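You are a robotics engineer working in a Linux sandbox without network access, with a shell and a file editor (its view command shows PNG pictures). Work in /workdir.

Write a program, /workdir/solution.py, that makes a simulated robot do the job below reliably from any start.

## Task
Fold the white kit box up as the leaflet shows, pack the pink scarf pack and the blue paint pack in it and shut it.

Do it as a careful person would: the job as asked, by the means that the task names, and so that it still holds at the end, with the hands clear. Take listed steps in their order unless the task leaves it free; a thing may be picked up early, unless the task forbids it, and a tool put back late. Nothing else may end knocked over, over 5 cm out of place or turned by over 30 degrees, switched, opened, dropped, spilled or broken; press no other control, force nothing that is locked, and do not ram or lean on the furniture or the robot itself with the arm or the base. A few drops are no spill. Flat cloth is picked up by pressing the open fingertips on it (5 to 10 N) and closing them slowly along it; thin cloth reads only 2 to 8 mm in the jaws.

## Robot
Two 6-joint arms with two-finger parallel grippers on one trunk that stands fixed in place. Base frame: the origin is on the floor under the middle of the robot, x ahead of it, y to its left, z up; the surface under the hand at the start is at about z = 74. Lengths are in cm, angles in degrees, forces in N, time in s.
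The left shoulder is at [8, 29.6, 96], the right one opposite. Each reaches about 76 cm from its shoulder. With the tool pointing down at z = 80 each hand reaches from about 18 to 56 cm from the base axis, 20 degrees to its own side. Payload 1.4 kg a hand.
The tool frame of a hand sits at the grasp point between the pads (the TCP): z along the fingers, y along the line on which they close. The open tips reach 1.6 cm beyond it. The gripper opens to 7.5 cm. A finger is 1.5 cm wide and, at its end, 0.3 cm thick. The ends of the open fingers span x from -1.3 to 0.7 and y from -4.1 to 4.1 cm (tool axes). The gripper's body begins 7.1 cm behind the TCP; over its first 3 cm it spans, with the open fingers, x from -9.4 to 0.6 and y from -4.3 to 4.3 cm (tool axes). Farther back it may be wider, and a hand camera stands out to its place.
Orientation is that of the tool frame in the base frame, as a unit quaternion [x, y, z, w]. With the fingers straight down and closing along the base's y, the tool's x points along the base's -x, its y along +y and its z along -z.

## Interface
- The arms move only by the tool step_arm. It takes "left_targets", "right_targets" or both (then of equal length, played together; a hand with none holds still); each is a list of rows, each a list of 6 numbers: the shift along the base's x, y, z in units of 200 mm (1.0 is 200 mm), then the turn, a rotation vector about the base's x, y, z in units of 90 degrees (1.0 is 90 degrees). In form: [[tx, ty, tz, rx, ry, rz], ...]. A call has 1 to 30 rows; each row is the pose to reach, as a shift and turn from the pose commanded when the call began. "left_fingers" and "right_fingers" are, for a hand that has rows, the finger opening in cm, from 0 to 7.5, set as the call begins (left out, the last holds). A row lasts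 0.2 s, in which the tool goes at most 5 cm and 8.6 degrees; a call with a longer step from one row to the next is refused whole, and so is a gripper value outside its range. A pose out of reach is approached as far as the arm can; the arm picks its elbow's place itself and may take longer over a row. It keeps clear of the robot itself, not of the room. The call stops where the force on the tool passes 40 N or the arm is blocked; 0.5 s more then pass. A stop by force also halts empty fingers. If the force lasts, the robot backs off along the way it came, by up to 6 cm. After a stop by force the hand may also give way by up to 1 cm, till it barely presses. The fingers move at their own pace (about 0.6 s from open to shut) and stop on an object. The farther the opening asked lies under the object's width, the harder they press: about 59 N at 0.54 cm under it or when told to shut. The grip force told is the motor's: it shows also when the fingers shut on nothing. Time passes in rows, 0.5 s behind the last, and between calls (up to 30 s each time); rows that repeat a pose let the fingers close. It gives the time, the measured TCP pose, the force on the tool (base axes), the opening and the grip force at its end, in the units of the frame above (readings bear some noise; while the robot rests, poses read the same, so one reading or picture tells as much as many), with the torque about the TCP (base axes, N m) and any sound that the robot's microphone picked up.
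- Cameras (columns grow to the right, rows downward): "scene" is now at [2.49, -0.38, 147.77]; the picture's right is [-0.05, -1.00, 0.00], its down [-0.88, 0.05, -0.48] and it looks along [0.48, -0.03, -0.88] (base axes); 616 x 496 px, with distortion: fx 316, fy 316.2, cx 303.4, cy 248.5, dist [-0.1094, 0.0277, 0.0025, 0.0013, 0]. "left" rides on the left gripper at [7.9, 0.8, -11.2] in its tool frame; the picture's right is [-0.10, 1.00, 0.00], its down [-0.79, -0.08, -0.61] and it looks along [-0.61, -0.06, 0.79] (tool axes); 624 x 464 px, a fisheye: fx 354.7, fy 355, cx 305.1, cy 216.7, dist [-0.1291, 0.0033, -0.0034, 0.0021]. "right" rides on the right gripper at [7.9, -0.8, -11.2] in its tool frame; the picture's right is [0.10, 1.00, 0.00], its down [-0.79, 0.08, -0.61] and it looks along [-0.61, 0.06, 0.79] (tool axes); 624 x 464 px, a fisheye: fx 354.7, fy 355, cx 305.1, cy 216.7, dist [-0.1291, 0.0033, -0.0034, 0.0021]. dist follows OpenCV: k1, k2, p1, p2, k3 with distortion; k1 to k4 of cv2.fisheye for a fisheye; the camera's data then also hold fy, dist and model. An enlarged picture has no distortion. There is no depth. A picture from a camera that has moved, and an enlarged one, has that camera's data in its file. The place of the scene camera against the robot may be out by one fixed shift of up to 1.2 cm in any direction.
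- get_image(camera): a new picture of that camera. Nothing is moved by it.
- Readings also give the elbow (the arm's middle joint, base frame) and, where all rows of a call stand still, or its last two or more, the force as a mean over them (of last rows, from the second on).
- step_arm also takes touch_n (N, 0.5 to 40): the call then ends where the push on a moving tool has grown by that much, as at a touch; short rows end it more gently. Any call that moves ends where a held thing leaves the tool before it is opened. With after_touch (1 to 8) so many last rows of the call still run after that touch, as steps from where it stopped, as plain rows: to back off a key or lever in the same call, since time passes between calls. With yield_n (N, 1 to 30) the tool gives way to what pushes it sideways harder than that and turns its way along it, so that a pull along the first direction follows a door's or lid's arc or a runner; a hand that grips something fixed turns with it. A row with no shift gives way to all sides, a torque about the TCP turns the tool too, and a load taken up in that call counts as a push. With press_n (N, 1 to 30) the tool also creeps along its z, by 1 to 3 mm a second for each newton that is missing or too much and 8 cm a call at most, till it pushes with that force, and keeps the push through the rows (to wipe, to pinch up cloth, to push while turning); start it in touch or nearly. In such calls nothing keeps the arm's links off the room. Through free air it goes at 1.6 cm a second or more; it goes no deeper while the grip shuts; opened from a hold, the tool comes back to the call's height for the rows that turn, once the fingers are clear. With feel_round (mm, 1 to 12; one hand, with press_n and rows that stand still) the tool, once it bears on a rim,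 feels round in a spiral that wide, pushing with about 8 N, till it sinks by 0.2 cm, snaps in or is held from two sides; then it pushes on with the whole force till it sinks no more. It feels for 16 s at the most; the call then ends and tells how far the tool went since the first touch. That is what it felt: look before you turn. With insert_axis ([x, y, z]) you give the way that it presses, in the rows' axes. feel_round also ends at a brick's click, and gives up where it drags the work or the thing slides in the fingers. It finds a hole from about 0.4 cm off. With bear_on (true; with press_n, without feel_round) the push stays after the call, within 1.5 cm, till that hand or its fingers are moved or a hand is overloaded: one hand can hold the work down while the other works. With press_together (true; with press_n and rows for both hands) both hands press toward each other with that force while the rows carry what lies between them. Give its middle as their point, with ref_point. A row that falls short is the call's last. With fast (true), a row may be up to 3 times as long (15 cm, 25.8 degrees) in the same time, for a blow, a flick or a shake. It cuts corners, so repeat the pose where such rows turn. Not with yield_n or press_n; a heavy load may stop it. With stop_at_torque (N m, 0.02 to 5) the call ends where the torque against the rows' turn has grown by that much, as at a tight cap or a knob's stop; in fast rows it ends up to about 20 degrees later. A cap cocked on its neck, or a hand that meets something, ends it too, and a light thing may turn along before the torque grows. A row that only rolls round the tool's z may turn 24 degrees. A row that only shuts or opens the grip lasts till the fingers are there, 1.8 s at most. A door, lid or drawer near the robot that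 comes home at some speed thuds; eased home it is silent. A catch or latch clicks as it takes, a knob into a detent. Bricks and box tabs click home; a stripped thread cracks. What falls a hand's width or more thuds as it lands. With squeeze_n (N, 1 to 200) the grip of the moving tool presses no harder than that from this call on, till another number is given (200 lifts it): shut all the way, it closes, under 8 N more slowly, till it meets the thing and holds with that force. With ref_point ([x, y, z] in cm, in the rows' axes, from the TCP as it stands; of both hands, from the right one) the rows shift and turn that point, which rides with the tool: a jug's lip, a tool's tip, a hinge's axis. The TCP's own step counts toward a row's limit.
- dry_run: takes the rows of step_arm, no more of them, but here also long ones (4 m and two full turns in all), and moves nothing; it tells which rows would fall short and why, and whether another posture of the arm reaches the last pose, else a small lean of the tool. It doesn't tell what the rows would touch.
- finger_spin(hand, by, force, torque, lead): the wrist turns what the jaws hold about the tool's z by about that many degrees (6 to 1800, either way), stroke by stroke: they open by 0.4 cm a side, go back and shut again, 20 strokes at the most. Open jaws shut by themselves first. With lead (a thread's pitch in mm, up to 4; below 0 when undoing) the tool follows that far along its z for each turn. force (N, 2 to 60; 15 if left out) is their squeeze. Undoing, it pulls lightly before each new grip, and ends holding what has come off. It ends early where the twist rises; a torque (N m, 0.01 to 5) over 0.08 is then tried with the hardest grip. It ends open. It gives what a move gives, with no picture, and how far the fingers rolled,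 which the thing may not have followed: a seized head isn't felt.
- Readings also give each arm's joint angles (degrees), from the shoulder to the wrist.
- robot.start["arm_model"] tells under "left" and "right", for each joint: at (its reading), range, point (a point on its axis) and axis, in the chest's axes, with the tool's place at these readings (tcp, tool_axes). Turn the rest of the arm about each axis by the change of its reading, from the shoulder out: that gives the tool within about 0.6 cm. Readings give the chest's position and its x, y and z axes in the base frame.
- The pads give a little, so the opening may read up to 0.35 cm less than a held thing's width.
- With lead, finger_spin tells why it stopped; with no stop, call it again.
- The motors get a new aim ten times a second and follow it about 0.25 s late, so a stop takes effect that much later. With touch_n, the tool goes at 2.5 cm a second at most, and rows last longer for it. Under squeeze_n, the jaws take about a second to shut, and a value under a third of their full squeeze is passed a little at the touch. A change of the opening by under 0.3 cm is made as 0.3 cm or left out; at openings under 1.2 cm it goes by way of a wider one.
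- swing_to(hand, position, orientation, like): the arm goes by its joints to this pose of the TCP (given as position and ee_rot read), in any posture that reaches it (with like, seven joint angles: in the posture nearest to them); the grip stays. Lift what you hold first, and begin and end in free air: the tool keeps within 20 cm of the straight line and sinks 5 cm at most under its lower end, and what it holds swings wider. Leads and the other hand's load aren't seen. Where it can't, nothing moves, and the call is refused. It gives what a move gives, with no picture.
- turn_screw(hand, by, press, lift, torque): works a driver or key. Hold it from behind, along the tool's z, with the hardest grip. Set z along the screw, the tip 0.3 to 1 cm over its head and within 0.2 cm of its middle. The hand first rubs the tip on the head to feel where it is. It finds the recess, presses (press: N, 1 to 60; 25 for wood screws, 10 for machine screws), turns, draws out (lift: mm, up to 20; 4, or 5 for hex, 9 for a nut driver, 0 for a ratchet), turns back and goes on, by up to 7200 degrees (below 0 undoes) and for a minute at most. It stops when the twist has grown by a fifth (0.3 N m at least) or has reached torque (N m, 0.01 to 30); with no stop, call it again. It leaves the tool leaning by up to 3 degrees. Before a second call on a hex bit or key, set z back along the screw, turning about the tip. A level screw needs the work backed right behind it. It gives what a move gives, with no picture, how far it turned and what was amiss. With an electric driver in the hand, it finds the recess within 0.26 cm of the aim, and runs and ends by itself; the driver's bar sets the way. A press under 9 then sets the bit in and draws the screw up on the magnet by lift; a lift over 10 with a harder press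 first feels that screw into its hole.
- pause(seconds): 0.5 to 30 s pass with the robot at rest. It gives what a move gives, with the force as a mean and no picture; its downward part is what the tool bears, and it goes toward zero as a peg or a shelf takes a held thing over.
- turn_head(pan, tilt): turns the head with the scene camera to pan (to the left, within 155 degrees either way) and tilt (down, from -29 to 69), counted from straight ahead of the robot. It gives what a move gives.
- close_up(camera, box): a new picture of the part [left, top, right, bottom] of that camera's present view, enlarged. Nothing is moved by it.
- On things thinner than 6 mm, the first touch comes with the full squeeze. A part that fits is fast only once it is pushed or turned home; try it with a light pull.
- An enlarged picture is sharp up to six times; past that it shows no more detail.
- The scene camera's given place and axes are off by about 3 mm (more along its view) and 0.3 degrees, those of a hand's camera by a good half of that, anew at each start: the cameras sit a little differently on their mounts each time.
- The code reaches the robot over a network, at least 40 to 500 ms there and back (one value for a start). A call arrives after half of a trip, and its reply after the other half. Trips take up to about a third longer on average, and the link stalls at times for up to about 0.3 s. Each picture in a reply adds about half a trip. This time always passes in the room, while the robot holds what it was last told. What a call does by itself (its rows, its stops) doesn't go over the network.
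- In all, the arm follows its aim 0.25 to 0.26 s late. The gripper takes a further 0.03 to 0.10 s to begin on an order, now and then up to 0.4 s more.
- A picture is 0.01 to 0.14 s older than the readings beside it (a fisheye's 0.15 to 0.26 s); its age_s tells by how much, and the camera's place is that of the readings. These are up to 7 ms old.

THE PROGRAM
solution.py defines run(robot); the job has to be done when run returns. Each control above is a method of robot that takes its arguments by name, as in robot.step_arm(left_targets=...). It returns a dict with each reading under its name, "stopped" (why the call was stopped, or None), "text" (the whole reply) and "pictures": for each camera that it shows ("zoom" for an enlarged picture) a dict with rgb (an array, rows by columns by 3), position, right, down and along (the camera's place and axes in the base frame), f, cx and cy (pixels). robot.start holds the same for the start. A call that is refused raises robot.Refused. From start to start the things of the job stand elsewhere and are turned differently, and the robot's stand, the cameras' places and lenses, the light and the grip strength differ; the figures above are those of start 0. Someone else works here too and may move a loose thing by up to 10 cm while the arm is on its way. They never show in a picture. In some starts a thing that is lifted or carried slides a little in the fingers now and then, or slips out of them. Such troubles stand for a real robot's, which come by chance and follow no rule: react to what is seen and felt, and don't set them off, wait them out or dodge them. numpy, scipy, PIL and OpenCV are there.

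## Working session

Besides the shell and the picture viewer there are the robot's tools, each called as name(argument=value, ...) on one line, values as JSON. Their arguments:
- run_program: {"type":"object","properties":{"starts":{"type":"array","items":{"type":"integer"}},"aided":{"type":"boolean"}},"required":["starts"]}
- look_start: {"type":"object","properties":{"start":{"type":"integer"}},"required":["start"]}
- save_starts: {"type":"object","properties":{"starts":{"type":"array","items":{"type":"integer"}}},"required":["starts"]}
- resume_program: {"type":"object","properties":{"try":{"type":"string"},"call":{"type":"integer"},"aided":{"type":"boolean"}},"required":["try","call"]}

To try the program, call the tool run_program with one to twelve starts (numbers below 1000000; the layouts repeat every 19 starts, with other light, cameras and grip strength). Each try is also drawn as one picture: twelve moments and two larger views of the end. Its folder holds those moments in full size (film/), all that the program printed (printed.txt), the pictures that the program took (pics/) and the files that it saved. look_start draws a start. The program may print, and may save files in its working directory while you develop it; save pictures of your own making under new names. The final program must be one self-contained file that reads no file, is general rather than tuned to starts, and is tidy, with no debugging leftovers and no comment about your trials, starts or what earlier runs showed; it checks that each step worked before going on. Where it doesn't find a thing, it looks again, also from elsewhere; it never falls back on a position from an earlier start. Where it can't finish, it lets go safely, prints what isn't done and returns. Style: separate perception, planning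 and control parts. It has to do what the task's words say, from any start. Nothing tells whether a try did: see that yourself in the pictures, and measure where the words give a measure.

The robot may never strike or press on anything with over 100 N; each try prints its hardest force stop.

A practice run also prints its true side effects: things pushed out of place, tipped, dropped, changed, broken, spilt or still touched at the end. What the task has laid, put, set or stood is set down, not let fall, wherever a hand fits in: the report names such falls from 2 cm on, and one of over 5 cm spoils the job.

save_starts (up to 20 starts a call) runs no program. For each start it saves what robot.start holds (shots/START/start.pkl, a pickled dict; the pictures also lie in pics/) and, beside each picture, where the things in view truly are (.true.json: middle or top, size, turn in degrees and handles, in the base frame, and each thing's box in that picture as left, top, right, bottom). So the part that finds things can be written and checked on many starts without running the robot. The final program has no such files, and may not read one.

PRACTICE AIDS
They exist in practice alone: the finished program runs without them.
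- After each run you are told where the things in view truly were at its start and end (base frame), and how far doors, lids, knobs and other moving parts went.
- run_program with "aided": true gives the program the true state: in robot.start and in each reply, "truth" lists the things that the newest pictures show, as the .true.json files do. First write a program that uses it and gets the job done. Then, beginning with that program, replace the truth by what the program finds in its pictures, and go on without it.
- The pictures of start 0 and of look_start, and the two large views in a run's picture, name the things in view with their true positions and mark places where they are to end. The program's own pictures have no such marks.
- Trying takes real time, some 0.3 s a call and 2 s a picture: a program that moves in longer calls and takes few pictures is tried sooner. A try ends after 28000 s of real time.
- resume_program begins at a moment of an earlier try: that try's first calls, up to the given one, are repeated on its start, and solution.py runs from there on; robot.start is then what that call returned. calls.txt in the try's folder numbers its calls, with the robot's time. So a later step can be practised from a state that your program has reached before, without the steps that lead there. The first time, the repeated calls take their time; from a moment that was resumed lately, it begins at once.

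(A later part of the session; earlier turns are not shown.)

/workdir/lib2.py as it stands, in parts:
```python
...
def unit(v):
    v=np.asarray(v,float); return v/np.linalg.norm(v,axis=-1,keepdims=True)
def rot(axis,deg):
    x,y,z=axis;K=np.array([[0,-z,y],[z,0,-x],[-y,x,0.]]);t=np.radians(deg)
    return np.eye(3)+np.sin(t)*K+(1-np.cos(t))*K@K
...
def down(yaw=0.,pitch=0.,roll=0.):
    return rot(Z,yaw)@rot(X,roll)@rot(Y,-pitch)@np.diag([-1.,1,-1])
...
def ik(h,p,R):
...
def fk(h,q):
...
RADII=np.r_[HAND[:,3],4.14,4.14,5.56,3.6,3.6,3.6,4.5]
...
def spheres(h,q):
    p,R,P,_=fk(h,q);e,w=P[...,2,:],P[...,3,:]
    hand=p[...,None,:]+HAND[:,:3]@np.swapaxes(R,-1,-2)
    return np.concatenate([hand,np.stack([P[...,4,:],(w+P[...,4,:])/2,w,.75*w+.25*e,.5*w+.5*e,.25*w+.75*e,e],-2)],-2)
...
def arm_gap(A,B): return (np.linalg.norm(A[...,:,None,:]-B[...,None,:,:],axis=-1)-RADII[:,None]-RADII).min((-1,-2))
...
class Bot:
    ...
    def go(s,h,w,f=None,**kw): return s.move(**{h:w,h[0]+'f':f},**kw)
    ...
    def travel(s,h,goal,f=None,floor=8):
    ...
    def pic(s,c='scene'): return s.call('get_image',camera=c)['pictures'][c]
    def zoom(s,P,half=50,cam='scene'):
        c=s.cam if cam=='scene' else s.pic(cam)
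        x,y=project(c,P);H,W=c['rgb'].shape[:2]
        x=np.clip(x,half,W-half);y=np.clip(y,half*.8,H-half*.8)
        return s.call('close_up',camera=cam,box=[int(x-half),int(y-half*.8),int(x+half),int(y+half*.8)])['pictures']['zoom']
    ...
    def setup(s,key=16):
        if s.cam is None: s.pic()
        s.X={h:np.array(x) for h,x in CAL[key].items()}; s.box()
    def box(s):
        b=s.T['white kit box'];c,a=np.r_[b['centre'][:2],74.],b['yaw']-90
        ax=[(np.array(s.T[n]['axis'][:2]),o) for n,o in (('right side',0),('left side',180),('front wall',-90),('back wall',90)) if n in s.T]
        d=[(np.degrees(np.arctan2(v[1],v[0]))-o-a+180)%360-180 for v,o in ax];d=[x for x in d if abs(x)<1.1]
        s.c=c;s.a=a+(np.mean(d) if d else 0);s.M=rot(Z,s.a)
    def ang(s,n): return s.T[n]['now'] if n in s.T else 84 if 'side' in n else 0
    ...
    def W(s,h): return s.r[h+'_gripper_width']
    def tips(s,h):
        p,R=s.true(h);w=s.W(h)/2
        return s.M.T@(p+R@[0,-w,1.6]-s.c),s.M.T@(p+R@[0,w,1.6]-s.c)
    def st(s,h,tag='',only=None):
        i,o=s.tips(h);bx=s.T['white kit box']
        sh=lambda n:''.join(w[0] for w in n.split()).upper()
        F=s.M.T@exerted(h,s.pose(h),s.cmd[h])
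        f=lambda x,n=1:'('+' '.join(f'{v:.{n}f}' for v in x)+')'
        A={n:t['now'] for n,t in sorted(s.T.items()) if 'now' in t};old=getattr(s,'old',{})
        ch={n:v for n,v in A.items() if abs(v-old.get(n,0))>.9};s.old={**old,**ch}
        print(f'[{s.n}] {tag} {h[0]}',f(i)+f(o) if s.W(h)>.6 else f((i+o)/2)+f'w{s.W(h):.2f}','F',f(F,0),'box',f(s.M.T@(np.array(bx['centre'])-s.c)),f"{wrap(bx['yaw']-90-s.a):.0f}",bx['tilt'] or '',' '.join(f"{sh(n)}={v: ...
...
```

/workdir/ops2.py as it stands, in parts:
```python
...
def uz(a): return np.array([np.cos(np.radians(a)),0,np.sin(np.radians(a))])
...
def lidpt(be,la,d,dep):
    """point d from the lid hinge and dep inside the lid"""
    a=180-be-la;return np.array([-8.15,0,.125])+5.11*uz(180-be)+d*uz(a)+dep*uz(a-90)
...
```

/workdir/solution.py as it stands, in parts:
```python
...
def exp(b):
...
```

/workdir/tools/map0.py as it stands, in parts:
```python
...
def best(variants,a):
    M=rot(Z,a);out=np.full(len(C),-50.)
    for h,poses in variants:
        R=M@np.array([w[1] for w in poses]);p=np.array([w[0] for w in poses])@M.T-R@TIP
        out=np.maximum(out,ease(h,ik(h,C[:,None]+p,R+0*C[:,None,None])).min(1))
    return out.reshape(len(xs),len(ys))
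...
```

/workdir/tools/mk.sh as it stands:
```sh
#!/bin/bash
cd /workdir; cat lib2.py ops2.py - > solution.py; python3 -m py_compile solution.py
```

```bash
cd /workdir; cat > /tmp/a.py <<'E'
import sys,re,collections; sys.path.insert(0,'/workdir')
from lib2 import *
D=pickle.load(open('runs/052_start16/dry.pkl','rb'));rows=[];why=collections.Counter()
for pl,cl,P,R,t in D:
    m=re.search(r'\(row (\d+): (.*?); short by ([\d.]+)',t)
    if not m: why['none']+=1;k=19;hit=False
    else:
        k=int(m[1])-10;why[(m[2][:30],'pre' if k<0 else 'first' if k==0 else 'ok')]+=1
        if k<=0 or 'other arm' not in m[2]: continue
        hit=True
    p=P[k]+(P[k-1]-P[k])*.5*hit
    ql=ik('left',*pl);qr=ik('right',p,R)
    if np.isnan(qr).any(): continue
    rows.append((ql,qr,hit))
print(why)
ql,qr,hit=[np.array(x) for x in zip(*rows)]
g=arm_gap(spheres('left',ql),spheres('right',qr));print(np.percentile(g[hit],[0,1,10,50,90,99,100]),g[~hit])
pickle.dump((ql,qr,hit),open('/tmp/aa.pkl','wb'))
A,B=spheres('left',ql),spheres('right',qr);G=np.linalg.norm(A[:,:,None]-B[:,None],axis=-1)-RADII[:,None]-RADII
print(collections.Counter(tuple(sorted(np.unravel_index(x.argmin(),x.shape))) for x in G).most_common(12))
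E
python3 /tmp/a.py | sed 's/np.int64//g'
```

```text
Counter({('the arm would meet the other a', 'ok'): 633, 'none': 336, ('the arm would meet the other a', 'first'): 16, ('the arm would meet the other a', 'pre'): 2, ("the arm can't take that pose f", 'ok'): 1, ("the arm would meet the robot's", 'ok'): 1, ("the arm would meet the robot's", 'first'): 1})
[-6.03 -5.68 -4.18 -1.99  2.16  3.74  4.53] [-2.58 -1.46 -4.15 -3.33 -1.56 -2.83 -3.51 -3.66 -4.36 -4.23 -4.99 -2.35 -2.44 -4.77 -3.42 -4.35 -2.7  -0.56 -0.63 -3.38 -4.6  -3.55 -3.4  -3.43 -4.62 -3.66 -1.92 -3.19 -4.35 -3.91 -2.75 -3.87 -5.52
 -3.37 -1.4  -2.49 -2.89 -0.27 -2.8  -3.5  -4.34 -2.49 -4.96 -4.68 -4.19 -3.36 -3.74 -2.26 -3.41 -4.05 -1.54 -2.11 -2.85 -3.05 -3.65 -2.63 -2.82 -3.04 -4.75 -3.32 -3.4  -3.95 -4.15 -1.66 -3.5  -5.5
 -3.04 -3.73 -3.43 -2.97 -3.41 -4.96 -3.34 -5.15 -5.82 -3.73 -3.17 -4.8  -3.17 -4.5  -2.9  -3.4  -4.67 -2.71 -2.92 -4.99 -3.75 -2.25 -4.73 -2.89 -2.79 -4.31 -3.59 -3.03 -2.89 -3.44 -3.76 -2.74 -3.44
 -2.4  -3.45 -3.5  -1.49 -3.98 -3.86 -3.16 -2.95 -2.48 -4.09 -4.81  0.04 -3.18 -1.77 -3.02 -5.08 -4.07 -3.06 -4.31 -4.68 -3.4  -4.87 -4.11 -1.65 -3.38 -2.78 -2.18 -1.43 -6.23 -6.04 -5.66 -4.81 -5.24
 -5.02 -1.04 -3.61 -2.18 -6.5  -3.95 -3.46 -3.21 -3.73 -2.82 -3.46 -5.65 -5.26 -4.02 -5.28 -4.08 -1.65 -3.08 -1.77 -4.41 -2.82 -1.55 -3.36 -3.59 -3.5  -5.15 -4.72 -4.   -3.18 -3.86 -4.3  -3.7  -3.3
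 -3.02 -3.7  -2.69 -3.52 -4.64 -4.58 -3.2  -3.95 -4.48 -2.87 -2.08 -4.5  -3.12 -2.73 -2.06 -3.98 -4.76 -4.31 -2.52 -2.34 -4.91 -2.36 -2.73 -3.29 -3.51 -2.74 -4.68 -2.06 -2.51 -5.39 -2.15 -3.84 -4.12
 -1.09  0.05 -1.5  -3.57 -3.86 -5.72 -1.52 -2.98 -4.47 -4.92 -0.76 -2.11 -3.51 -1.94 -1.64 -0.05 -1.88 -5.58 -2.38 -3.25 -4.03 -2.35 -2.59 -3.62 -3.79 -1.64 -2.82 -3.22 -2.75 -3.09 -0.85 -3.95 -2.86
 -2.6  -2.86 -4.87 -3.23 -2.56 -0.48 -1.72 -2.66 -1.23 -4.23 -2.02 -2.48 -3.78 -1.23 -0.55 -1.69 -4.13 -1.5  -2.58 -0.87 -2.01 -3.66 -1.95 -2.2  -3.81 -2.37 -1.14 -0.98 -5.5  -3.03 -4.22 -3.55  0.09
 -5.84 -4.79 -3.63 -3.05 -2.8  -3.44 -2.25 -3.22 -0.79 -2.45 -1.32 -4.14 -4.58 -2.61 -4.02 -3.86 -2.44 -1.94 -0.97 -3.   -3.45 -4.78 -2.05  0.02 -2.34 -2.2  -3.48 -4.92 -3.16 -4.23 -4.59 -3.13 -3.91
 -0.98 -3.4  -0.99 -2.2  -3.1  -2.88 -4.76 -1.72 -2.71 -4.04 -3.07 -1.22 -4.33 -1.81  2.07 -3.43 -4.35 -4.24 -1.69 -2.94 -4.59 -2.61 -2.68 -4.72 -1.91 -4.27 -1.67 -2.46 -4.38 -2.54 -2.52 -4.45 -3.91
 -4.36 -4.28 -4.   -4.29 -4.4  -3.27]
[(((2), (8)), 55), (((3), (8)), 46), (((8), (10)), 40), (((0), (1)), 39), (((14), (14)), 35), (((2), (9)), 31), (((2), (3)), 31), (((3), (9)), 31), (((9), (10)), 30), (((2), (12)), 30), (((0), (2)), 26), (((2), (2)), 24)]
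```

```bash
cd /workdir; cat > tools/arms1.py <<'E'
import sys,re; sys.path.insert(0,'/workdir')
from lib2 import *
from scipy.optimize import least_squares
ql,qr,hit=pickle.load(open('/tmp/aa.pkl','rb'))
def pre(h,q):
    p,R,P,_=fk(h,q);e,w=P[:,2],P[:,3]
    return p,R,np.stack([P[:,4],(w+P[:,4])/2,w,.75*w+.25*e,.5*w+.5*e,.25*w+.75*e,e],1)
L,Rr=pre('left',ql),pre('right',qr)
def gaps(x,sym):
    lr=x[:5];S=x[5:5+4*sym].reshape(-1,4);O=x[5+4*sym:].reshape(-1,4)
    H=np.r_[S,S*[1,-1,1,1],O];rad=np.r_[H[:,3],lr[0],lr[1],lr[2],lr[3],lr[3],lr[3],lr[4]]
    C=[np.concatenate([p[:,None]+(H[:,:3]*[1,s,1])@np.swapaxes(R,-1,-2),K],1) for (p,R,K),s in ((L,1),(Rr,-1))]
    return (np.linalg.norm(C[0][:,:,None]-C[1][:,None],axis=-1)-rad[:,None]-rad).reshape(len(hit),-1)
rng=np.random.default_rng(0);best=None
for trial in range(3):
    S=np.array([[-1,1.5,-6,1.8],[-8,2.8,-8,2],[-.3,3,-8,2],[-4.5,2.5,-10,2.6]]);O=np.array([[8.69,0,-12.13,2.],[5.69,0,-11.8,1.8],[0,0,0,1.],[-2,0,-3,1.5]])
    x0=np.r_[4,4,6,5,5,S.ravel(),O.ravel()];x=x0+rng.normal(size=len(x0))*(.5 if trial else 0)
    for T in (.6,.15):
        def f(x):
            G=gaps(x,len(S));m=G.min(1);g=m-T*np.log(np.exp(-(G-m[:,None])/T).sum(1))
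            return np.r_[np.where(hit,g,np.minimum(g,0)),(x-x0)*.1]
        r=least_squares(f,x,loss='soft_l1',f_scale=.4,max_nfev=20);x=r.x
    g=gaps(x,len(S)).min(1)
    print(trial,round(r.cost,1),np.percentile(g[hit],[1,10,50,90,99,100]),np.percentile(g[~hit],[0,2,10]),x[:5])
    if best is None or r.cost<best[0]: best=r.cost,x
x=best[1];print(x[:5]);print(x[5:].reshape(-1,4))
E
python3 tools/arms1.py
```

```text
0 156.7 [-2.46 -1.01  0.05  1.48  3.19  5.33] [-2.75 -1.65 -0.61] [4.09 5.   4.42 2.63 6.16]
1 181.4 [-3.12 -1.2   0.15  1.53  3.4   4.3 ] [-3.4  -1.53 -0.81] [6.69 6.56 2.96 3.65 6.63]
2 172.7 [-3.39 -1.25  0.15  1.42  2.8   4.96] [-3.38 -1.63 -0.64] [6.79 6.44 3.52 3.51 6.74]
[4.09 5.   4.42 2.63 6.16]
[[ -1.52   6.84  -3.12   1.12]
 [-11.27   4.18 -14.1    1.44]
 [ -0.89  13.64 -14.84  -2.75]
 [ -8.71  14.76 -12.31  -2.19]
 [ 10.99   0.11 -11.88   0.69]
 [  3.18  -3.93 -15.69   1.19]
 [ -0.94   1.67  -0.31   0.93]
 [-10.13  -0.56  -2.06   0.94]]
```

```bash
cd /workdir; cat > /tmp/b.py <<'E'
import sys,re,collections; sys.path.insert(0,'/workdir')
from lib2 import *
ql,qr,hit=pickle.load(open('/tmp/aa.pkl','rb'))
A,B=spheres('left',ql),spheres('right',qr);G=np.linalg.norm(A[:,:,None]-B[:,None],axis=-1)-RADII[:,None]-RADII
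g=G.min((1,2));key=[tuple(sorted(int(i//2*2 if i<10 else i) for i in np.unravel_index(x.argmin(),x.shape))) for x in G]
for k,n in collections.Counter(key).most_common(25):
    m=np.array([x==k for x in key]);print(k,n,(m&hit).sum(),np.percentile(g[m&hit],[0,25,50,75,100]) if (m&hit).any() else '', g[m&~hit].min().round(1) if (m&~hit).any() else '')
D=pickle.load(open('runs/052_start16/dry.pkl','rb'))
for d in D[1:40:4]: print(d[-1][:200].replace('right hand would fall short: ',''))
E
python3 /tmp/b.py
```

```text
(2, 8) 163 105 [-6.03 -3.66 -2.59 -0.41  4.53] -5.8
(0, 2) 92 64 [-5.86 -3.88 -2.78 -1.71  2.03] -5.0
(8, 10) 70 40 [-5.1  -2.75 -2.15  0.6   4.16] -4.8
(2, 2) 70 64 [-4.35 -3.22 -1.78 -0.53  3.21] -4.8
(0, 0) 70 19 [-5.77 -4.86 -4.11 -3.75 -2.85] -6.5
(0, 4) 63 28 [-5.01 -4.33 -3.48 -2.31  1.49] -5.6
(2, 4) 63 50 [-4.4  -3.14 -1.82 -0.58  3.38] -4.9
(2, 12) 48 48 [-4.28 -1.75  0.14  1.5   4.47] 
(0, 8) 41 19 [-5.68 -3.78 -2.9  -1.97  0.85] -6.0
(4, 8) 36 18 [-5.18 -4.29 -1.56  0.64  1.68] -4.5
(14, 14) 35 35 [-2.28 -1.13  0.4   2.57  4.32] 
(2, 11) 24 9 [-3.12 -2.42 -1.99 -1.34  2.18] -3.2
(2, 14) 16 16 [-3.81 -1.67  0.25  0.98  3.54] 
(2, 10) 14 7 [-3.13 -2.82 -1.5   0.14  2.94] -3.7
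(0, 10) 14 8 [-3.1  -2.77 -2.03 -1.38 -0.81] -3.5
(4, 10) 13 8 [-3.57 -2.3  -1.79 -1.38  2.49] -4.0
(0, 6) 13 2 [-4.39 -4.32 -4.24 -4.16 -4.08] -4.3
(10, 12) 12 12 [-2.34 -1.53 -0.43  2.1   3.81] 
(8, 11) 11 6 [-4.36 -3.28 -2.98 -2.75 -2.61] -3.4
(8, 14) 10 10 [-3.47  0.73  1.66  2.66  3.44] 
(12, 14) 10 10 [-1.79 -0.17  0.66  3.07  4.44] 
(2, 6) 9 7 [-3.41 -2.96 -2.    0.05  1.35] -2.9
(4, 11) 9 5 [-3.39 -3.26 -2.53 -2.37 -1.88] -2.7
(8, 8) 8 5 [-3.75 -3.13 -2.7  -0.42  0.88] -4.2
(10, 14) 8 8 [-2.01 -0.43  0.48  1.53  1.97] 
every row is in reach
row 25, 26, 27, 28, 29 (row 25: the arm would meet the other arm; short by 0.9 cm and 0.0 degrees; no clear posture reaches the last pose from here; it does with the tool 
every row is in reach
row 17, 18, 19, 20, 21, 22, 23, 24, 25, 26, 27, 28, 29 (row 17: the arm would meet the other arm; short by 1.0 cm and 0.0 degrees; no clear posture reaches the last pose f
row 14, 15, 16, 17, 18, 19, 20, 21, 22, 23, 24, 25, 26, 27, 28, 29 (row 14: the arm would meet the other arm; short by 0.9 cm and 0.0 degrees; no clear posture reaches the
row 19, 20, 21, 22, 23, 24, 25, 26, 27, 28, 29 (row 19: the arm would meet the other arm; short by 0.7 cm and 0.0 degrees; no clear posture reaches the last pose from here
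row 26, 27, 28, 29 (row 26: the arm would meet the other arm; short by 1.0 cm and 0.0 degrees; no clear posture reaches the last pose from here; it does with the tool turn
row 13, 14, 15, 16, 17, 18, 19, 20, 21, 22, 23, 24, 25, 26, 27, 28, 29 (row 13: the arm would meet the other arm; short by 0.7 cm and 0.0 degrees; no clear posture reaches
row 22, 23, 24, 25, 26, 27, 28, 29 (row 22: the arm would meet the other arm; short by 0.5 cm and 0.0 degrees; no clear posture reaches the last pose from here; it does wi
row 20, 21, 22, 23, 24, 25, 26, 27, 28, 29 (row 20: the arm would meet the other arm; short by 0.6 cm and 0.0 degrees; no clear posture reaches the last pose from here; it
```

```bash
cd /workdir; cat > tools/arms1.py <<'E'
import sys,re; sys.path.insert(0,'/workdir')
from lib2 import *
from scipy.optimize import least_squares
ql,qr,hit=pickle.load(open('/tmp/aa.pkl','rb'))
def links(h,q):
    p,R,P,A=fk(h,q);n=A[:,1];F=[]
    for o,d in ((P[:,3],unit(P[:,3]-P[:,2])),(P[:,4],unit(P[:,4]-P[:,3]))): F.append((o,np.stack([np.cross(n,d),n,d],-1)))
    return F+[(p,R)]
LK=[links('left',ql),links('right',qr)]
init=[(0,0,0,0,4),(0,0,0,-5,3.6),(0,0,0,-10,3.6),(0,0,0,-16,3.6),(0,0,0,-24,4.5),(0,0,3,0,3),(0,0,-3,0,3),(1,0,0,0,3.5),(1,3,0,0,3),(1,-3,0,0,3),(1,0,0,-4,3.5),
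 (2,8.7,0,-12,2),(2,5.5,0,-12,2),(2,0,0,-.5,1.),(2,-2,0,-4,2),(2,-4.4,0,-12,3),(2,-8,3,-8,2),(2,-8,-3,-8,2),(2,-.5,3,-8,2),(2,-.5,-3,-8,2),(2,-4.4,3,-9,2),(2,-4.4,-3,-9,2)]
init=np.array(init,float);K=init[:,0].astype(int);x0=init[:,1:].ravel();n=len(K)
O=[np.stack([L[k][0] for k in K],1) for L in LK];M=[np.stack([L[k][1] for k in K],1) for L in LK]
def model(x,T,mir):
    S=x.reshape(-1,4);sg=np.array([1,mir,1.]);C=[O[0]+np.einsum('nkij,kj->nki',M[0],S[:,:3]),O[1]+np.einsum('nkij,kj->nki',M[1],S[:,:3]*sg)]
    d=C[0][:,:,None]-C[1][:,None];D=np.linalg.norm(d,axis=-1);G=D-S[:,3,None]-S[:,3];m=G.min((1,2));W=np.exp(-(G-m[:,None,None])/T);s=W.sum((1,2));W/=s[:,None,None]
    u=d/D[...,None]*W[...,None]
    J=np.concatenate([np.einsum('nki,nkij->nkj',u.sum(2),M[0])-np.einsum('nki,nkij->nkj',u.sum(1),M[1])*sg,-(W.sum(2)+W.sum(1))[...,None]],-1)
    return m-T*np.log(s),J.reshape(len(m),-1),m
rng=np.random.default_rng(0);best=None
for trial in range(8):
    mir=1 if trial%2 else -1;x=x0+rng.normal(size=len(x0))*(.7 if trial>1 else 0)
    for T in (.8,.3,.1):
        def f(x): g,_,_=model(x,T,mir);return np.r_[np.where(hit,g,np.minimum(g,0)),(x-x0)*.15]
        def j(x): g,J,_=model(x,T,mir);return np.r_[J*(hit|(g<0))[:,None],np.eye(len(x))*.15]
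        r=least_squares(f,x,j,loss='soft_l1',f_scale=.4,max_nfev=25);x=r.x
    g=model(x,.1,mir)[2]
    print(trial,mir,round(r.cost,1),np.percentile(g[hit],[1,10,50,90,99,100]),np.percentile(g[~hit],[0,2,10]))
    if best is None or r.cost<best[0]: best=r.cost,x,mir
print(best[2]);print(np.c_[K,best[1].reshape(-1,4)].round(1).tolist())
E
time python3 tools/arms1.py
```

```text
0 -1 47.1 [-1.12 -0.58  0.03  0.56  1.19  2.54] [-0.89 -0.52 -0.06]
1 1 37.8 [-0.86 -0.45  0.01  0.51  1.17  2.25] [-0.56 -0.31 -0.07]
2 -1 35.8 [-0.86 -0.42  0.01  0.5   1.05  2.06] [-0.8  -0.39 -0.04]
3 1 38.6 [-0.93 -0.46  0.02  0.54  1.15  2.23] [-0.55 -0.39 -0.03]
4 -1 46.1 [-1.13 -0.53  0.02  0.58  1.22  2.49] [-0.95 -0.32 -0.06]
5 1 38.0 [-0.92 -0.47  0.02  0.51  1.14  2.19] [-0.66 -0.28  0.03]
6 -1 46.8 [-1.01 -0.55  0.02  0.59  1.23  2.04] [-1.39 -0.44 -0.04]
7 1 39.8 [-0.83 -0.47  0.01  0.54  1.15  1.95] [-1.83 -0.28 -0.03]
-1
[[0.0, 2.3, -0.9, 1.1, 3.3], [0.0, -0.5, 0.1, -2.2, 4.6], [0.0, -1.7, 1.8, -8.2, 4.8], [0.0, -0.7, 0.7, -16.2, 2.6], [0.0, 0.2, -0.4, -23.4, 5.2], [0.0, 0.3, 0.1, 1.7, 3.4], [0.0, -0.7, -2.4, 1.6, 2.3], [1.0, -0.6, 0.3, -1.3, 3.9], [1.0, 0.1, 0.4, 0.9, 3.2], [1.0, -7.1, -0.1, 0.9, 2.9], [1.0, -6.9, -0.1, -1.9, 2.9], [2.0, 8.6, 0.7, -12.0, 1.4], [2.0, 3.9, -0.0, -11.9, 0.2], [2.0, -2.3, -1.6, -0.9, 0.5], [2.0, -1.4, -1.2, -3.4, 0.3], [2.0, -4.3, 1.4, -12.6, 1.7], [2.0, -9.2, 2.7, -6.1, 0.8], [2.0, -9.4, -2.5, -7.2, 0.9], [2.0, -0.4, 4.0, -4.3, 0.5], [2.0, 0.2, -3.9, -7.6, 0.5], [2.0, -7.3, 4.3, -9.1, 0.4], [2.0, -6.4, -4.4, -8.0, 0.5]]
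real	0m56.782s
user	1m38.273s
sys	0m6.870s
```

```bash
cd /workdir; ls /tmp/bd.pkl && cat > tools/arms2.py <<'E'
import sys,re; sys.path.insert(0,'/workdir')
from lib2 import *
from scipy.optimize import least_squares
ql,qr,hit=pickle.load(open('/tmp/aa.pkl','rb'));qb,hb=pickle.load(open('/tmp/bd.pkl','rb'))
def links(h,q):
    p,R,P,A=fk(h,q);n=A[:,1];F=[]
    for o,d in ((P[:,3],unit(P[:,3]-P[:,2])),(P[:,4],unit(P[:,4]-P[:,3]))): F.append((o,np.stack([np.cross(n,d),n,d],-1)))
    return F+[(p,R)]
LK=[links('left',ql),links('right',qr),links('right',qb)]
half=[(2,-9.3,3.5,-7,1.2),(2,0,3.9,-7.5,1),(2,-4.6,3.5,-8.5,1.5),(2,0,3.9,-4,.7),(2,-4,3,-4,.7),(0,0,2,-8,4)]
mid=[(0,0,0,-1,4.6),(0,0,0,-16,3.5),(0,0,0,-23.4,5.2),(0,2,0,1,3.3),(1,-.6,0,-1.3,3.9),(1,0,0,.9,3.3),(1,-7,0,.9,2.9),(1,-7,0,-1.9,2.9),(2,8.6,0,-12,1.6),(2,4,0,-12,1),(2,-4.3,0,-12.6,2.5),(2,-.3,0,0,1)]
init=np.array(half+[(k,x,-y,z,r) for k,x,y,z,r in half]+mid,float);K=init[:,0].astype(int);n=len(K);nh=len(half)
E_=np.zeros((n*4,(nh+len(mid))*4))
for i in range(nh):
    for j in range(4): E_[i*4+j,i*4+j]=1;E_[(i+nh)*4+j,i*4+j]=-1 if j==1 else 1
for i in range(len(mid)):
    for j in (0,2,3): E_[(2*nh+i)*4+j,(nh+i)*4+j]=1
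x0=np.r_[np.array(half+mid,float)[:,1:].ravel(),17,82.5,3,6.6,7]
O=[np.stack([L[k][0] for k in K],1) for L in LK];M=[np.stack([L[k][1] for k in K],1) for L in LK]
def model(x,T):
    S=(E_@x[:-5]).reshape(-1,4);C=[O[i]+np.einsum('nkij,kj->nki',M[i],S[:,:3]) for i in range(3)]
    d=C[0][:,:,None]-C[1][:,None];D=np.linalg.norm(d,axis=-1);G=D-S[:,3,None]-S[:,3];m=G.min((1,2));W=np.exp(-(G-m[:,None,None])/T);s=W.sum((1,2));W/=s[:,None,None]
    u=d/D[...,None]*W[...,None]
    J=np.concatenate([np.einsum('nki,nkij->nkj',u.sum(2),M[0])-np.einsum('nki,nkij->nkj',u.sum(1),M[1]),-(W.sum(2)+W.sum(1))[...,None]],-1).reshape(len(m),-1)@E_
    J=np.c_[J,np.zeros((len(m),5))];bx,bz,bh,sx,sr=x[-5:];c=C[2]
    d1=np.stack([np.maximum(c[...,0]-bx+2,1e-6),0*c[...,0],np.sign(c[...,2]-bz)*np.maximum(abs(c[...,2]-bz)-bh,0)],-1);d2=c-[sx,-30,96]
    D1,D2=np.linalg.norm(d1,axis=-1),np.linalg.norm(d2,axis=-1);G=np.stack([D1-2,D2-sr],-1)-S[:,3,None];m2=G.min((1,2));W=np.exp(-(G-m2[:,None,None])/T);s2=W.sum((1,2));W/=s2[:,None,None]
    u1,u2=d1/D1[...,None]*W[...,:1],d2/D2[...,None]*W[...,1:]
    J2=np.concatenate([np.einsum('nki,nkij->nkj',u1+u2,M[2]),-W.sum(2)[...,None]],-1).reshape(len(m2),-1)@E_
    J2=np.c_[J2,-u1[...,0].sum(1),-u1[...,2].sum(1),-abs(u1[...,2]).sum(1),-u2[...,0].sum(1),-W[...,1].sum(1)]
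    return np.r_[m-T*np.log(s),m2-T*np.log(s2)],np.r_[J,J2],np.r_[m,m2]
H=np.r_[hit,hb];rng=np.random.default_rng(0);best=None;N=len(hit)
for trial in range(4):
    x=x0+rng.normal(size=len(x0))*(.6 if trial else 0)
    for T in (.6,.25,.1):
        def f(x): g,_,_=model(x,T);return np.r_[np.where(H,g,np.minimum(g,0)),(x-x0)*.25]
        def j(x): g,J,_=model(x,T);return np.r_[J*(H|(g<0))[:,None],np.eye(len(x))*.25]
        r=least_squares(f,x,j,loss='soft_l1',f_scale=.4,max_nfev=25);x=r.x
    g=model(x,.1)[2]
    print(trial,round(r.cost,1),np.percentile(g[:N][hit],[1,10,50,90,99,100]),np.percentile(g[N:][hb],[1,10,50,90,99,100]))
    if best is None or r.cost<best[0]: best=r.cost,x
x=best[1];print(np.c_[np.array(half+mid)[:,0],x[:-5].reshape(-1,4)].round(1).tolist(),x[-5:])
E
time python3 tools/arms2.py
```

```text
/tmp/bd.pkl
0 96.7 [-1.39 -0.61  0.03  0.73  1.55  2.92] [-0.9  -0.38  0.    0.48  0.9   1.24]
1 96.8 [-1.47 -0.6   0.05  0.71  1.54  2.75] [-0.89 -0.38 -0.    0.49  0.87  1.05]
2 93.4 [-1.34 -0.58  0.03  0.73  1.62  2.83] [-0.9  -0.4   0.    0.47  0.9   1.03]
3 93.5 [-1.36 -0.59  0.03  0.73  1.63  2.77] [-0.9  -0.4   0.01  0.46  0.85  1.03]
[[2.0, -8.6, 4.2, -6.6, 1.0], [2.0, 0.3, 5.2, -5.6, 0.4], [2.0, -5.3, 4.0, -9.3, 0.1], [2.0, -0.2, 3.7, 0.3, 0.5], [2.0, -5.7, 6.2, -3.5, -0.7], [0.0, -0.6, 0.0, -7.4, 2.7], [0.0, -0.1, 0.0, -1.7, 4.3], [0.0, -0.8, 0.0, -16.0, 2.7], [0.0, -0.2, 0.0, -22.9, 5.0], [0.0, 1.5, 0.0, 0.5, 3.0], [1.0, -1.0, 0.0, -6.7, 4.4], [1.0, -0.6, -0.0, -1.3, 3.3], [1.0, -7.5, 0.0, 1.1, 2.7], [1.0, -7.3, -0.0, -2.2, 2.7], [2.0, 8.3, 0.0, -12.2, 1.0], [2.0, 2.1, -0.0, -12.8, 0.4], [2.0, -3.9, -0.0, -14.2, 2.6], [2.0, -3.5, 0.0, -1.0, 0.3]] [16.93 82.61  2.57  5.76  7.56]
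real	0m43.441s
user	1m23.008s
sys	0m2.564s
```

```bash
cd /workdir; cat >> ops2.py <<'E'
def Lp(lean,flip=-1): return rot(-Y,lean)@down(90*flip)
def lid1(b,P='right',H='left',vp=-3,vh=4,top=66):
    b.box();W=np.array([7.81,vh,3.4])
    b.travel(H,b.P(H,W+5*Z,Lp(0)),3.2,floor=6.5);b.go(H,b.P(H,W,Lp(0)),step=2);b.go(H,b.cmd[H],0,squeeze_n=50,hold=6)
    b.go(H,b.P(H,b.tips(H)[0]/2+b.tips(H)[1]/2,Lp(0),F=-8*Z),step=1);b.st(H,'hold')
    def at(al,lean,up=0,F=None):
        L=Lp(lean);return b.P(P,lidpt(.52*al,.48*al,15.3,0)+vp*Y-(1.5+up)*L[:,2],L,F=F)
    b.travel(P,b.P(P,(-29.2,vp,7),Lp(0)),4,floor=6.5);b.go(P,b.P(P,(-29.2,vp,1.7),Lp(0)),step=2)
    b.go(P,at(0,0),0,squeeze_n=30,hold=6);b.st(P,'pinch')
    for a0,a1 in ((0,top/2),(top/2,top)):
        b.go(P,[at(a,-a*.45) for a in np.linspace(a0,a1,4)[1:]],step=2);b.st(P,'up')
    b.go(P,[at(a,-a*.3) for a in np.linspace(top,24,5)[1:]],step=2);b.st(P,'back')
    b.go(P,b.cmd[P],3,hold=2);b.go(P,at(24,-7,5),step=2);b.st(P,'off')
    be,la=b.ang('back wall'),b.ang('lid')
    def hook(be,la,lean,gap=0,up=0):
        L=Lp(lean);z=L[:,2];return b.P(P,lidpt(be,la,15.4,-.1)+vp*Y+(2.5-up)*z-(.55+gap)*np.cross(z,Y),L)
    def tip(be,la,d=12.9,R=0,N=0): return b.P(P,lidpt(be,la,d,-.35)+vp*Y,Lp(28),F=-R*uz(180-be-la)+N*uz(90-be-la))
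    b.go(P,[hook(be,la,12,2,8),hook(be,la,12,2)],0,step=2.5);b.go(P,hook(be,la,12),step=1);b.st(P,'hook')
    b.go(P,[hook(be+(52-be)*k,la+(14-la)*k,12+16*k) for k in (.25,.5,.75,1)],step=1.5);b.st(P,'ramp')
    b.go(P,[tip(x,14,R=1) for x in (60,68,76)],step=1.5);b.st(P,'up')
    b.go(P,[tip(*x,R=1,N=1) for x in [(88,14),(90,22),(90,28)]],step=1.5);b.st(P,'over');print('MARK',b.n)
    b.go(H,b.P(H,W,Lp(0)),2.5,hold=2);b.go(H,[b.P(H,W+3*Z,Lp(0))],step=1.5);b.go(H,b.P(H,W+3*Z,Lp(-30)),0);b.st(P,'free')
    S=np.array([7.7,vh,5.4]);b.go(H,b.P(H,S+.1*Z,Lp(-30)),step=1);b.go(H,b.P(H,S+.1*Z,Lp(-30),F=-10*Z),step=1);b.st(H,'stand')
    for path in ([(90,40),(90,50)],[(89,60),(88,70)]):
        b.go(P,[tip(*x,R=1,N=1) for x in path],step=1.5);b.st(P,str(path[-1]))
    print('MARK',b.n)
E
tools/mk.sh <<'E'
def exp(b):
    b.setup(16);b.pic()
    lid1(b)
    b.zoom(b.B(0,0,5),50)
E
```

```text
(no output)
```

resume_program(try="051_start16", call=420, aided=true)

```text
start 16: the program crashed; ended at 905 s after 9 calls; force stops 0; side effects: kit box front is still touched; kit box inner is still touched; kit box flap is still touched; picture: runs/053_start16/film.png
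truly, at the start (base frame, cm): white kit box middle [40.0, -0.3, 74.1], turned 141.0 degrees; pink scarf pack middle [65.1, -1.8, 75.0], turned 87.0 degrees; white kit box inside top [39.9, -0.4, 74.3], turned 141.0 degrees; blue paint pack middle [65.9, 16.3, 74.9], turned -165.0 degrees; white kit box back wall middle [33.3, -8.7, 74.1], turned to -0.0 degrees (shut 90.0, open 0.0); white kit box right front ear middle [38.0, 15.1, 74.1], turned to -0.0 degrees (shut 90.0, open 0.0); white kit box lid middle [26.9, -16.6, 74.1], turned to 0.0 degrees (shut 90.0, open 0.0); white kit box right back ear middle [24.6, -1.6, 74.1], turned to 0.0 degrees (shut 90.0, open 0.0); white kit box right side middle [31.2, 6.7, 74.1], turned to 0.0 degrees (shut 90.0, open 0.0); white kit box left back ear middle [42.0, -15.7, 74.1], turned to 0.0 degrees (shut 90.0, open 0.0); white kit box right lid wing middle [18.7, -10.5, 74.1], turned to 0.0 degrees (shut 90.0, open 0.0); white kit box left lid wing middle [34.6, -23.3, 74.1], turned to 0.0 degrees (shut 90.0, open 0.0); white kit box front wall middle [46.7, 8.0, 74.1], turned to -0.0 degrees (shut 90.0, open 0.0); white kit box wall top middle [48.5, 10.3, 74.1], turned to -0.0 degrees (shut 90.0, open 0.0); white kit box inner wall middle [50.3, 12.5, 74.1], turned to -0.0 degrees (shut 90.0, open 0.0); white kit box lid flap middle [20.8, -24.2, 74.1], turned to 0.0 degrees (shut 90.0, open 0.0)
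truly, at the end (base frame, cm): white kit box middle [42.4, 5.5, 74.3], turned 151.0 degrees; pink scarf pack middle [40.5, 3.0, 75.5], turned 150.0 degrees; white kit box inside top [42.3, 5.3, 74.4], turned 151.0 degrees; blue paint pack middle [43.8, 7.8, 75.3], turned 147.0 degrees; white kit box lid flap middle [29.8, -16.9, 85.8], turned to 73.2 degrees (shut 90.0, open 0.0); white kit box wall top middle [46.2, 12.3, 79.2], turned to 94.1 degrees (shut 90.0, open 0.0); white kit box front wall middle [46.4, 12.6, 76.7], turned to 90.3 degrees (shut 90.0, open 0.0); white kit box inner wall middle [46.0, 12.0, 76.7], turned to 86.4 degrees (shut 90.0, open 0.0); white kit box lid middle [32.8, -11.6, 79.9], turned to 12.5 degrees (shut 90.0, open 0.0); white kit box right side middle [34.8, 9.7, 76.8], turned to 89.7 degrees (shut 90.0, open 0.0); white kit box left lid wing middle [40.4, -15.1, 81.7], turned to 86.1 degrees (shut 90.0, open 0.0); white kit box left front ear middle [51.2, 9.5, 76.7], turned to 90.0 degrees (shut 90.0, open 0.0); white kit box right lid wing middle [25.9, -6.9, 81.7], turned to 86.9 degrees (shut 90.0, open 0.0); white kit box left side middle [49.9, 1.3, 76.8], turned to 89.7 degrees (shut 90.0, open 0.0); white kit box right back ear middle [33.2, 1.1, 77.0], turned to 80.9 degrees (shut 90.0, open 0.0); white kit box left back ear middle [43.4, -4.5, 77.0], turned to 81.5 degrees (shut 90.0, open 0.0)
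truly, parts that move: white kit box back wall turns from 90 (shut) to 0 (open) degrees: -0 at the start, -0.4 to 17.3 on the way, 17.3 at the end; white kit box right front ear turns from 90 (shut) to 0 (open) degrees: -0 at the start, -0 to -0 on the way, -0 at the end; white kit box lid turns from 90 (shut) to 0 (open) degrees: 0 at the start, -0.8 to 12.5 on the way, 12.5 at the end; white kit box right back ear turns from 90 (shut) to 0 (open) degrees: 0 at the start, 0 to 81 on the way, 80.9 at the end; white kit box right side turns from 90 (shut) to 0 (open) degrees: 0 at the start, 0 to 89.7 on the way, 89.7 at the end; white kit box left back ear turns from 90 (shut) to 0 (open) degrees: 0 at the start, 0 to 81.6 on the way, 81.5 at the end; white kit box right lid wing turns from 90 (shut) to 0 (open) degrees: 0 at the start, 0 to 152 on the way, 86.9 at the end; white kit box left lid wing turns from 90 (shut) to 0 (open) degrees: 0 at the start, 0 to 152.8 on the way, 86.1 at the end
[5] hold l (7.3 3.9 3.5)(8.2 3.9 3.5) F (0 -0 -8) box (0.0 -0.1 0.1) 0  IW=86 LBE=82 LFE=90 LLW=86 LS=90 LF=68 RBE=81 RLW=87 RS=90 WT=94
[8] pinch r (-28.7 -2.8 1.7)w0.21 F (0 0 -1) box (0.0 0.0 0.2) 0  LF=89
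[9] up r (-25.8 -2.7 11.4)w0.23 F (-0 0 -0) box (0.0 -0.1 0.3) 0 1 BW=17 L=12 LF=73
Traceback (most recent call last):
  File "solution.py", line 237, in run
    try: exp(b)
         ~~~^^^
  File "solution.py", line 552, in exp
    lid1(b)
    ~~~~^^^
  File "solution.py", line 534, in lid1
    b.go(P,[at(a,-a*.45) for a in np.linspace(a0,a1,4)[1:]],step=2);b.st(P,'up')
            ~~^^^^^^^^^^
  File "solution.py", line 530, in at
    L=Lp(lean);return b.P(P,lidpt(.52*al,.48*al,15.3,0)+vp*Y-(1.5+up)*L[:,2],L,F=F)
                      ~~~^^^^^^^^^^^^^^^^^^^^^^^^^^^^^^^^^^^^^^^^^^^^^^^^^^^^^^^^^^
  File "solution.py", line 220, in P
    return s.aim(h,s.B(*pt)-R@at,R,None if F is None else s.M@F,at if fat is None else np.array(fat,float))
           ~~~~~^^^^^^^^^^^^^^^^^^^^^^^^^^^^^^^^^^^^^^^^^^^^^^^^^^^^^^^^^^^^^^^^^^^^^^^^^^^^^^^^^^^^^^^^^^^
  File "solution.py", line 214, in aim
    if margin(q)<-2: raise RuntimeError(f'LIMIT {h} {q}')
                     ^^^^^^^^^^^^^^^^^^^^^^^^^^^^^^^^^^^^
RuntimeError: LIMIT right [ 29.25  40.1   68.99  92.39 102.58  61.04]
```

```bash
cd /workdir; sed -i 's/at(a,-a\*.45)/at(a,-a*.22)/; s/at(a,-a\*.3)/at(a,-a*.2)/; s/vh=4,top=66/vh=4,top=62/' ops2.py; tools/mk.sh <<'E'
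def exp(b):
    b.setup(16);b.pic()
    lid1(b)
    b.zoom(b.B(0,0,5),50)
E
```

```text
(no output)
```

resume_program(try="051_start16", call=420, aided=true)

```text
start 16: the program ran to its end; ended at 931 s after 26 calls; force stops 0; side effects: kit box roll is still touched; picture: runs/054_start16/film.png
truly, at the start (base frame, cm): white kit box middle [40.0, -0.3, 74.1], turned 141.0 degrees; pink scarf pack middle [65.1, -1.8, 75.0], turned 87.0 degrees; white kit box inside top [39.9, -0.4, 74.3], turned 141.0 degrees; blue paint pack middle [65.9, 16.3, 74.9], turned -165.0 degrees; white kit box back wall middle [33.3, -8.7, 74.1], turned to -0.0 degrees (shut 90.0, open 0.0); white kit box right front ear middle [38.0, 15.1, 74.1], turned to -0.0 degrees (shut 90.0, open 0.0); white kit box lid middle [26.9, -16.6, 74.1], turned to 0.0 degrees (shut 90.0, open 0.0); white kit box right back ear middle [24.6, -1.6, 74.1], turned to 0.0 degrees (shut 90.0, open 0.0); white kit box right side middle [31.2, 6.7, 74.1], turned to 0.0 degrees (shut 90.0, open 0.0); white kit box left back ear middle [42.0, -15.7, 74.1], turned to 0.0 degrees (shut 90.0, open 0.0); white kit box right lid wing middle [18.7, -10.5, 74.1], turned to 0.0 degrees (shut 90.0, open 0.0); white kit box left lid wing middle [34.6, -23.3, 74.1], turned to 0.0 degrees (shut 90.0, open 0.0); white kit box front wall middle [46.7, 8.0, 74.1], turned to -0.0 degrees (shut 90.0, open 0.0); white kit box wall top middle [48.5, 10.3, 74.1], turned to -0.0 degrees (shut 90.0, open 0.0); white kit box inner wall middle [50.3, 12.5, 74.1], turned to -0.0 degrees (shut 90.0, open 0.0); white kit box lid flap middle [20.8, -24.2, 74.1], turned to 0.0 degrees (shut 90.0,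 open 0.0)
truly, at the end (base frame, cm): white kit box middle [42.4, 5.5, 74.1], turned 151.0 degrees; pink scarf pack middle [40.5, 2.9, 75.3], turned 150.0 degrees; white kit box inside top [42.3, 5.3, 74.3], turned 151.0 degrees; blue paint pack middle [43.8, 7.7, 75.2], turned 147.0 degrees; white kit box wall top middle [46.2, 12.3, 79.2], turned to 92.7 degrees (shut 90.0, open 0.0); white kit box right front ear middle [41.2, 15.1, 76.7], turned to 89.6 degrees (shut 90.0, open 0.0); white kit box front wall middle [46.4, 12.6, 76.7], turned to 89.5 degrees (shut 90.0, open 0.0); white kit box inner wall middle [46.0, 12.0, 76.7], turned to 86.5 degrees (shut 90.0, open 0.0); white kit box left side middle [49.9, 1.2, 76.7], turned to 89.6 degrees (shut 90.0, open 0.0); white kit box right side middle [34.8, 9.7, 76.7], turned to 89.6 degrees (shut 90.0, open 0.0); white kit box left back ear middle [43.4, -4.6, 76.7], turned to 82.1 degrees (shut 90.0, open 0.0); white kit box right back ear middle [33.2, 1.1, 76.7], turned to 82.0 degrees (shut 90.0, open 0.0); white kit box back wall middle [37.1, -3.9, 74.3], turned to 2.6 degrees (shut 90.0, open 0.0); white kit box left lid wing middle [40.2, -15.5, 79.9], turned to 86.0 degrees (shut 90.0, open 0.0); white kit box lid middle [32.6, -12.0, 78.1], turned to 26.0 degrees (shut 90.0, open 0.0); white kit box right lid wing middle [25.6, -7.3, 79.9], turned to 86.8 degrees (shut 90.0, open 0.0)
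truly, parts that move: white kit box back wall turns from 90 (shut) to 0 (open) degrees: -0 at the start, -0.2 to 3.2 on the way, 2.6 at the end; white kit box right front ear turns from 90 (shut) to 0 (open) degrees: -0 at the start, -0 to 90 on the way, 89.6 at the end; white kit box lid turns from 90 (shut) to 0 (open) degrees: 0 at the start, 0 to 74.3 on the way, 26 at the end; white kit box right back ear turns from 90 (shut) to 0 (open) degrees: 0 at the start, 0 to 82 on the way, 82 at the end; white kit box right side turns from 90 (shut) to 0 (open) degrees: 0 at the start, 0 to 89.7 on the way, 89.6 at the end; white kit box left back ear turns from 90 (shut) to 0 (open) degrees: 0 at the start, 0 to 82.1 on the way, 82.1 at the end; white kit box right lid wing turns from 90 (shut) to 0 (open) degrees: 0 at the start, 0 to 86.9 on the way, 86.8 at the end; white kit box left lid wing turns from 90 (shut) to 0 (open) degrees: 0 at the start, 0 to 86.1 on the way, 86 at the end
[5] hold l (7.3 3.9 3.5)(8.2 3.9 3.5) F (0 -0 -8) box (0.0 -0.1 0.1) 0  FW=90 IW=86 LBE=82 LLW=86 LS=90 LF=68 RBE=81 RFE=90 RLW=87 RS=90 WT=94
[8] pinch r (-28.6 -2.7 1.7)w0.21 F (-0 -0 -0) box (0.0 0.0 0.2) 0  LF=89
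[9] up r (-26.4 -2.8 10.8)w0.23 F (0 0 0) box (0.0 0.0 0.3) 0 1 L=12 LF=67
[10] up r (-19.6 -2.8 17.6)w0.23 F (0 -0 1) box (0.0 0.0 0.3) 0 1 FW=90 L=42 LF=40
[11] back r (-27.0 -2.8 8.9)w0.23 F (0 -0 0) box (0.0 0.0 0.2) 0  FW=90 L=19 LF=69
[13] off r (-28.0 -2.8 14.0)(-25.0 -2.8 13.6) F (-0 -0 1) box (0.0 0.0 0.2) 0  L=14
[15] hook r (-28.4 -2.8 1.1)w0.00 F (0 0 -1) box (0.0 0.0 0.1) 0  BW=3 LF=78
[16] ramp r (-17.7 -2.8 15.3)w0.00 F (1 0 0) box (0.0 0.0 0.3) 0 1 L=50 LF=69
[17] up r (-10.3 -2.7 17.7)w0.00 F (1 0 -1) box (0.0 0.0 0.2) 0  L=74 RBE=82
[18] over r (-2.7 -2.8 16.5)w0.00 F (0 0 -1) box (0.0 -0.1 0.2) 0  L=26
MARK 18
[21] free r (-2.7 -2.8 16.5)w0.00 F (0 0 -1) box (0.0 -0.1 0.1) 0  WT=93
[23] stand l (7.9 3.9 4.9)w0.00 F (0 0 -8) box (0.0 -0.1 0.1) 0  
[24] (90, 50) r (0.7 -2.8 13.2)w0.00 F (0 0 -1) box (0.0 -0.1 0.1) 0  
[25] (88, 70) r (2.5 -2.7 9.6)w0.00 F (0 0 -1) box (0.0 -0.1 0.1) 0  
MARK 25
```

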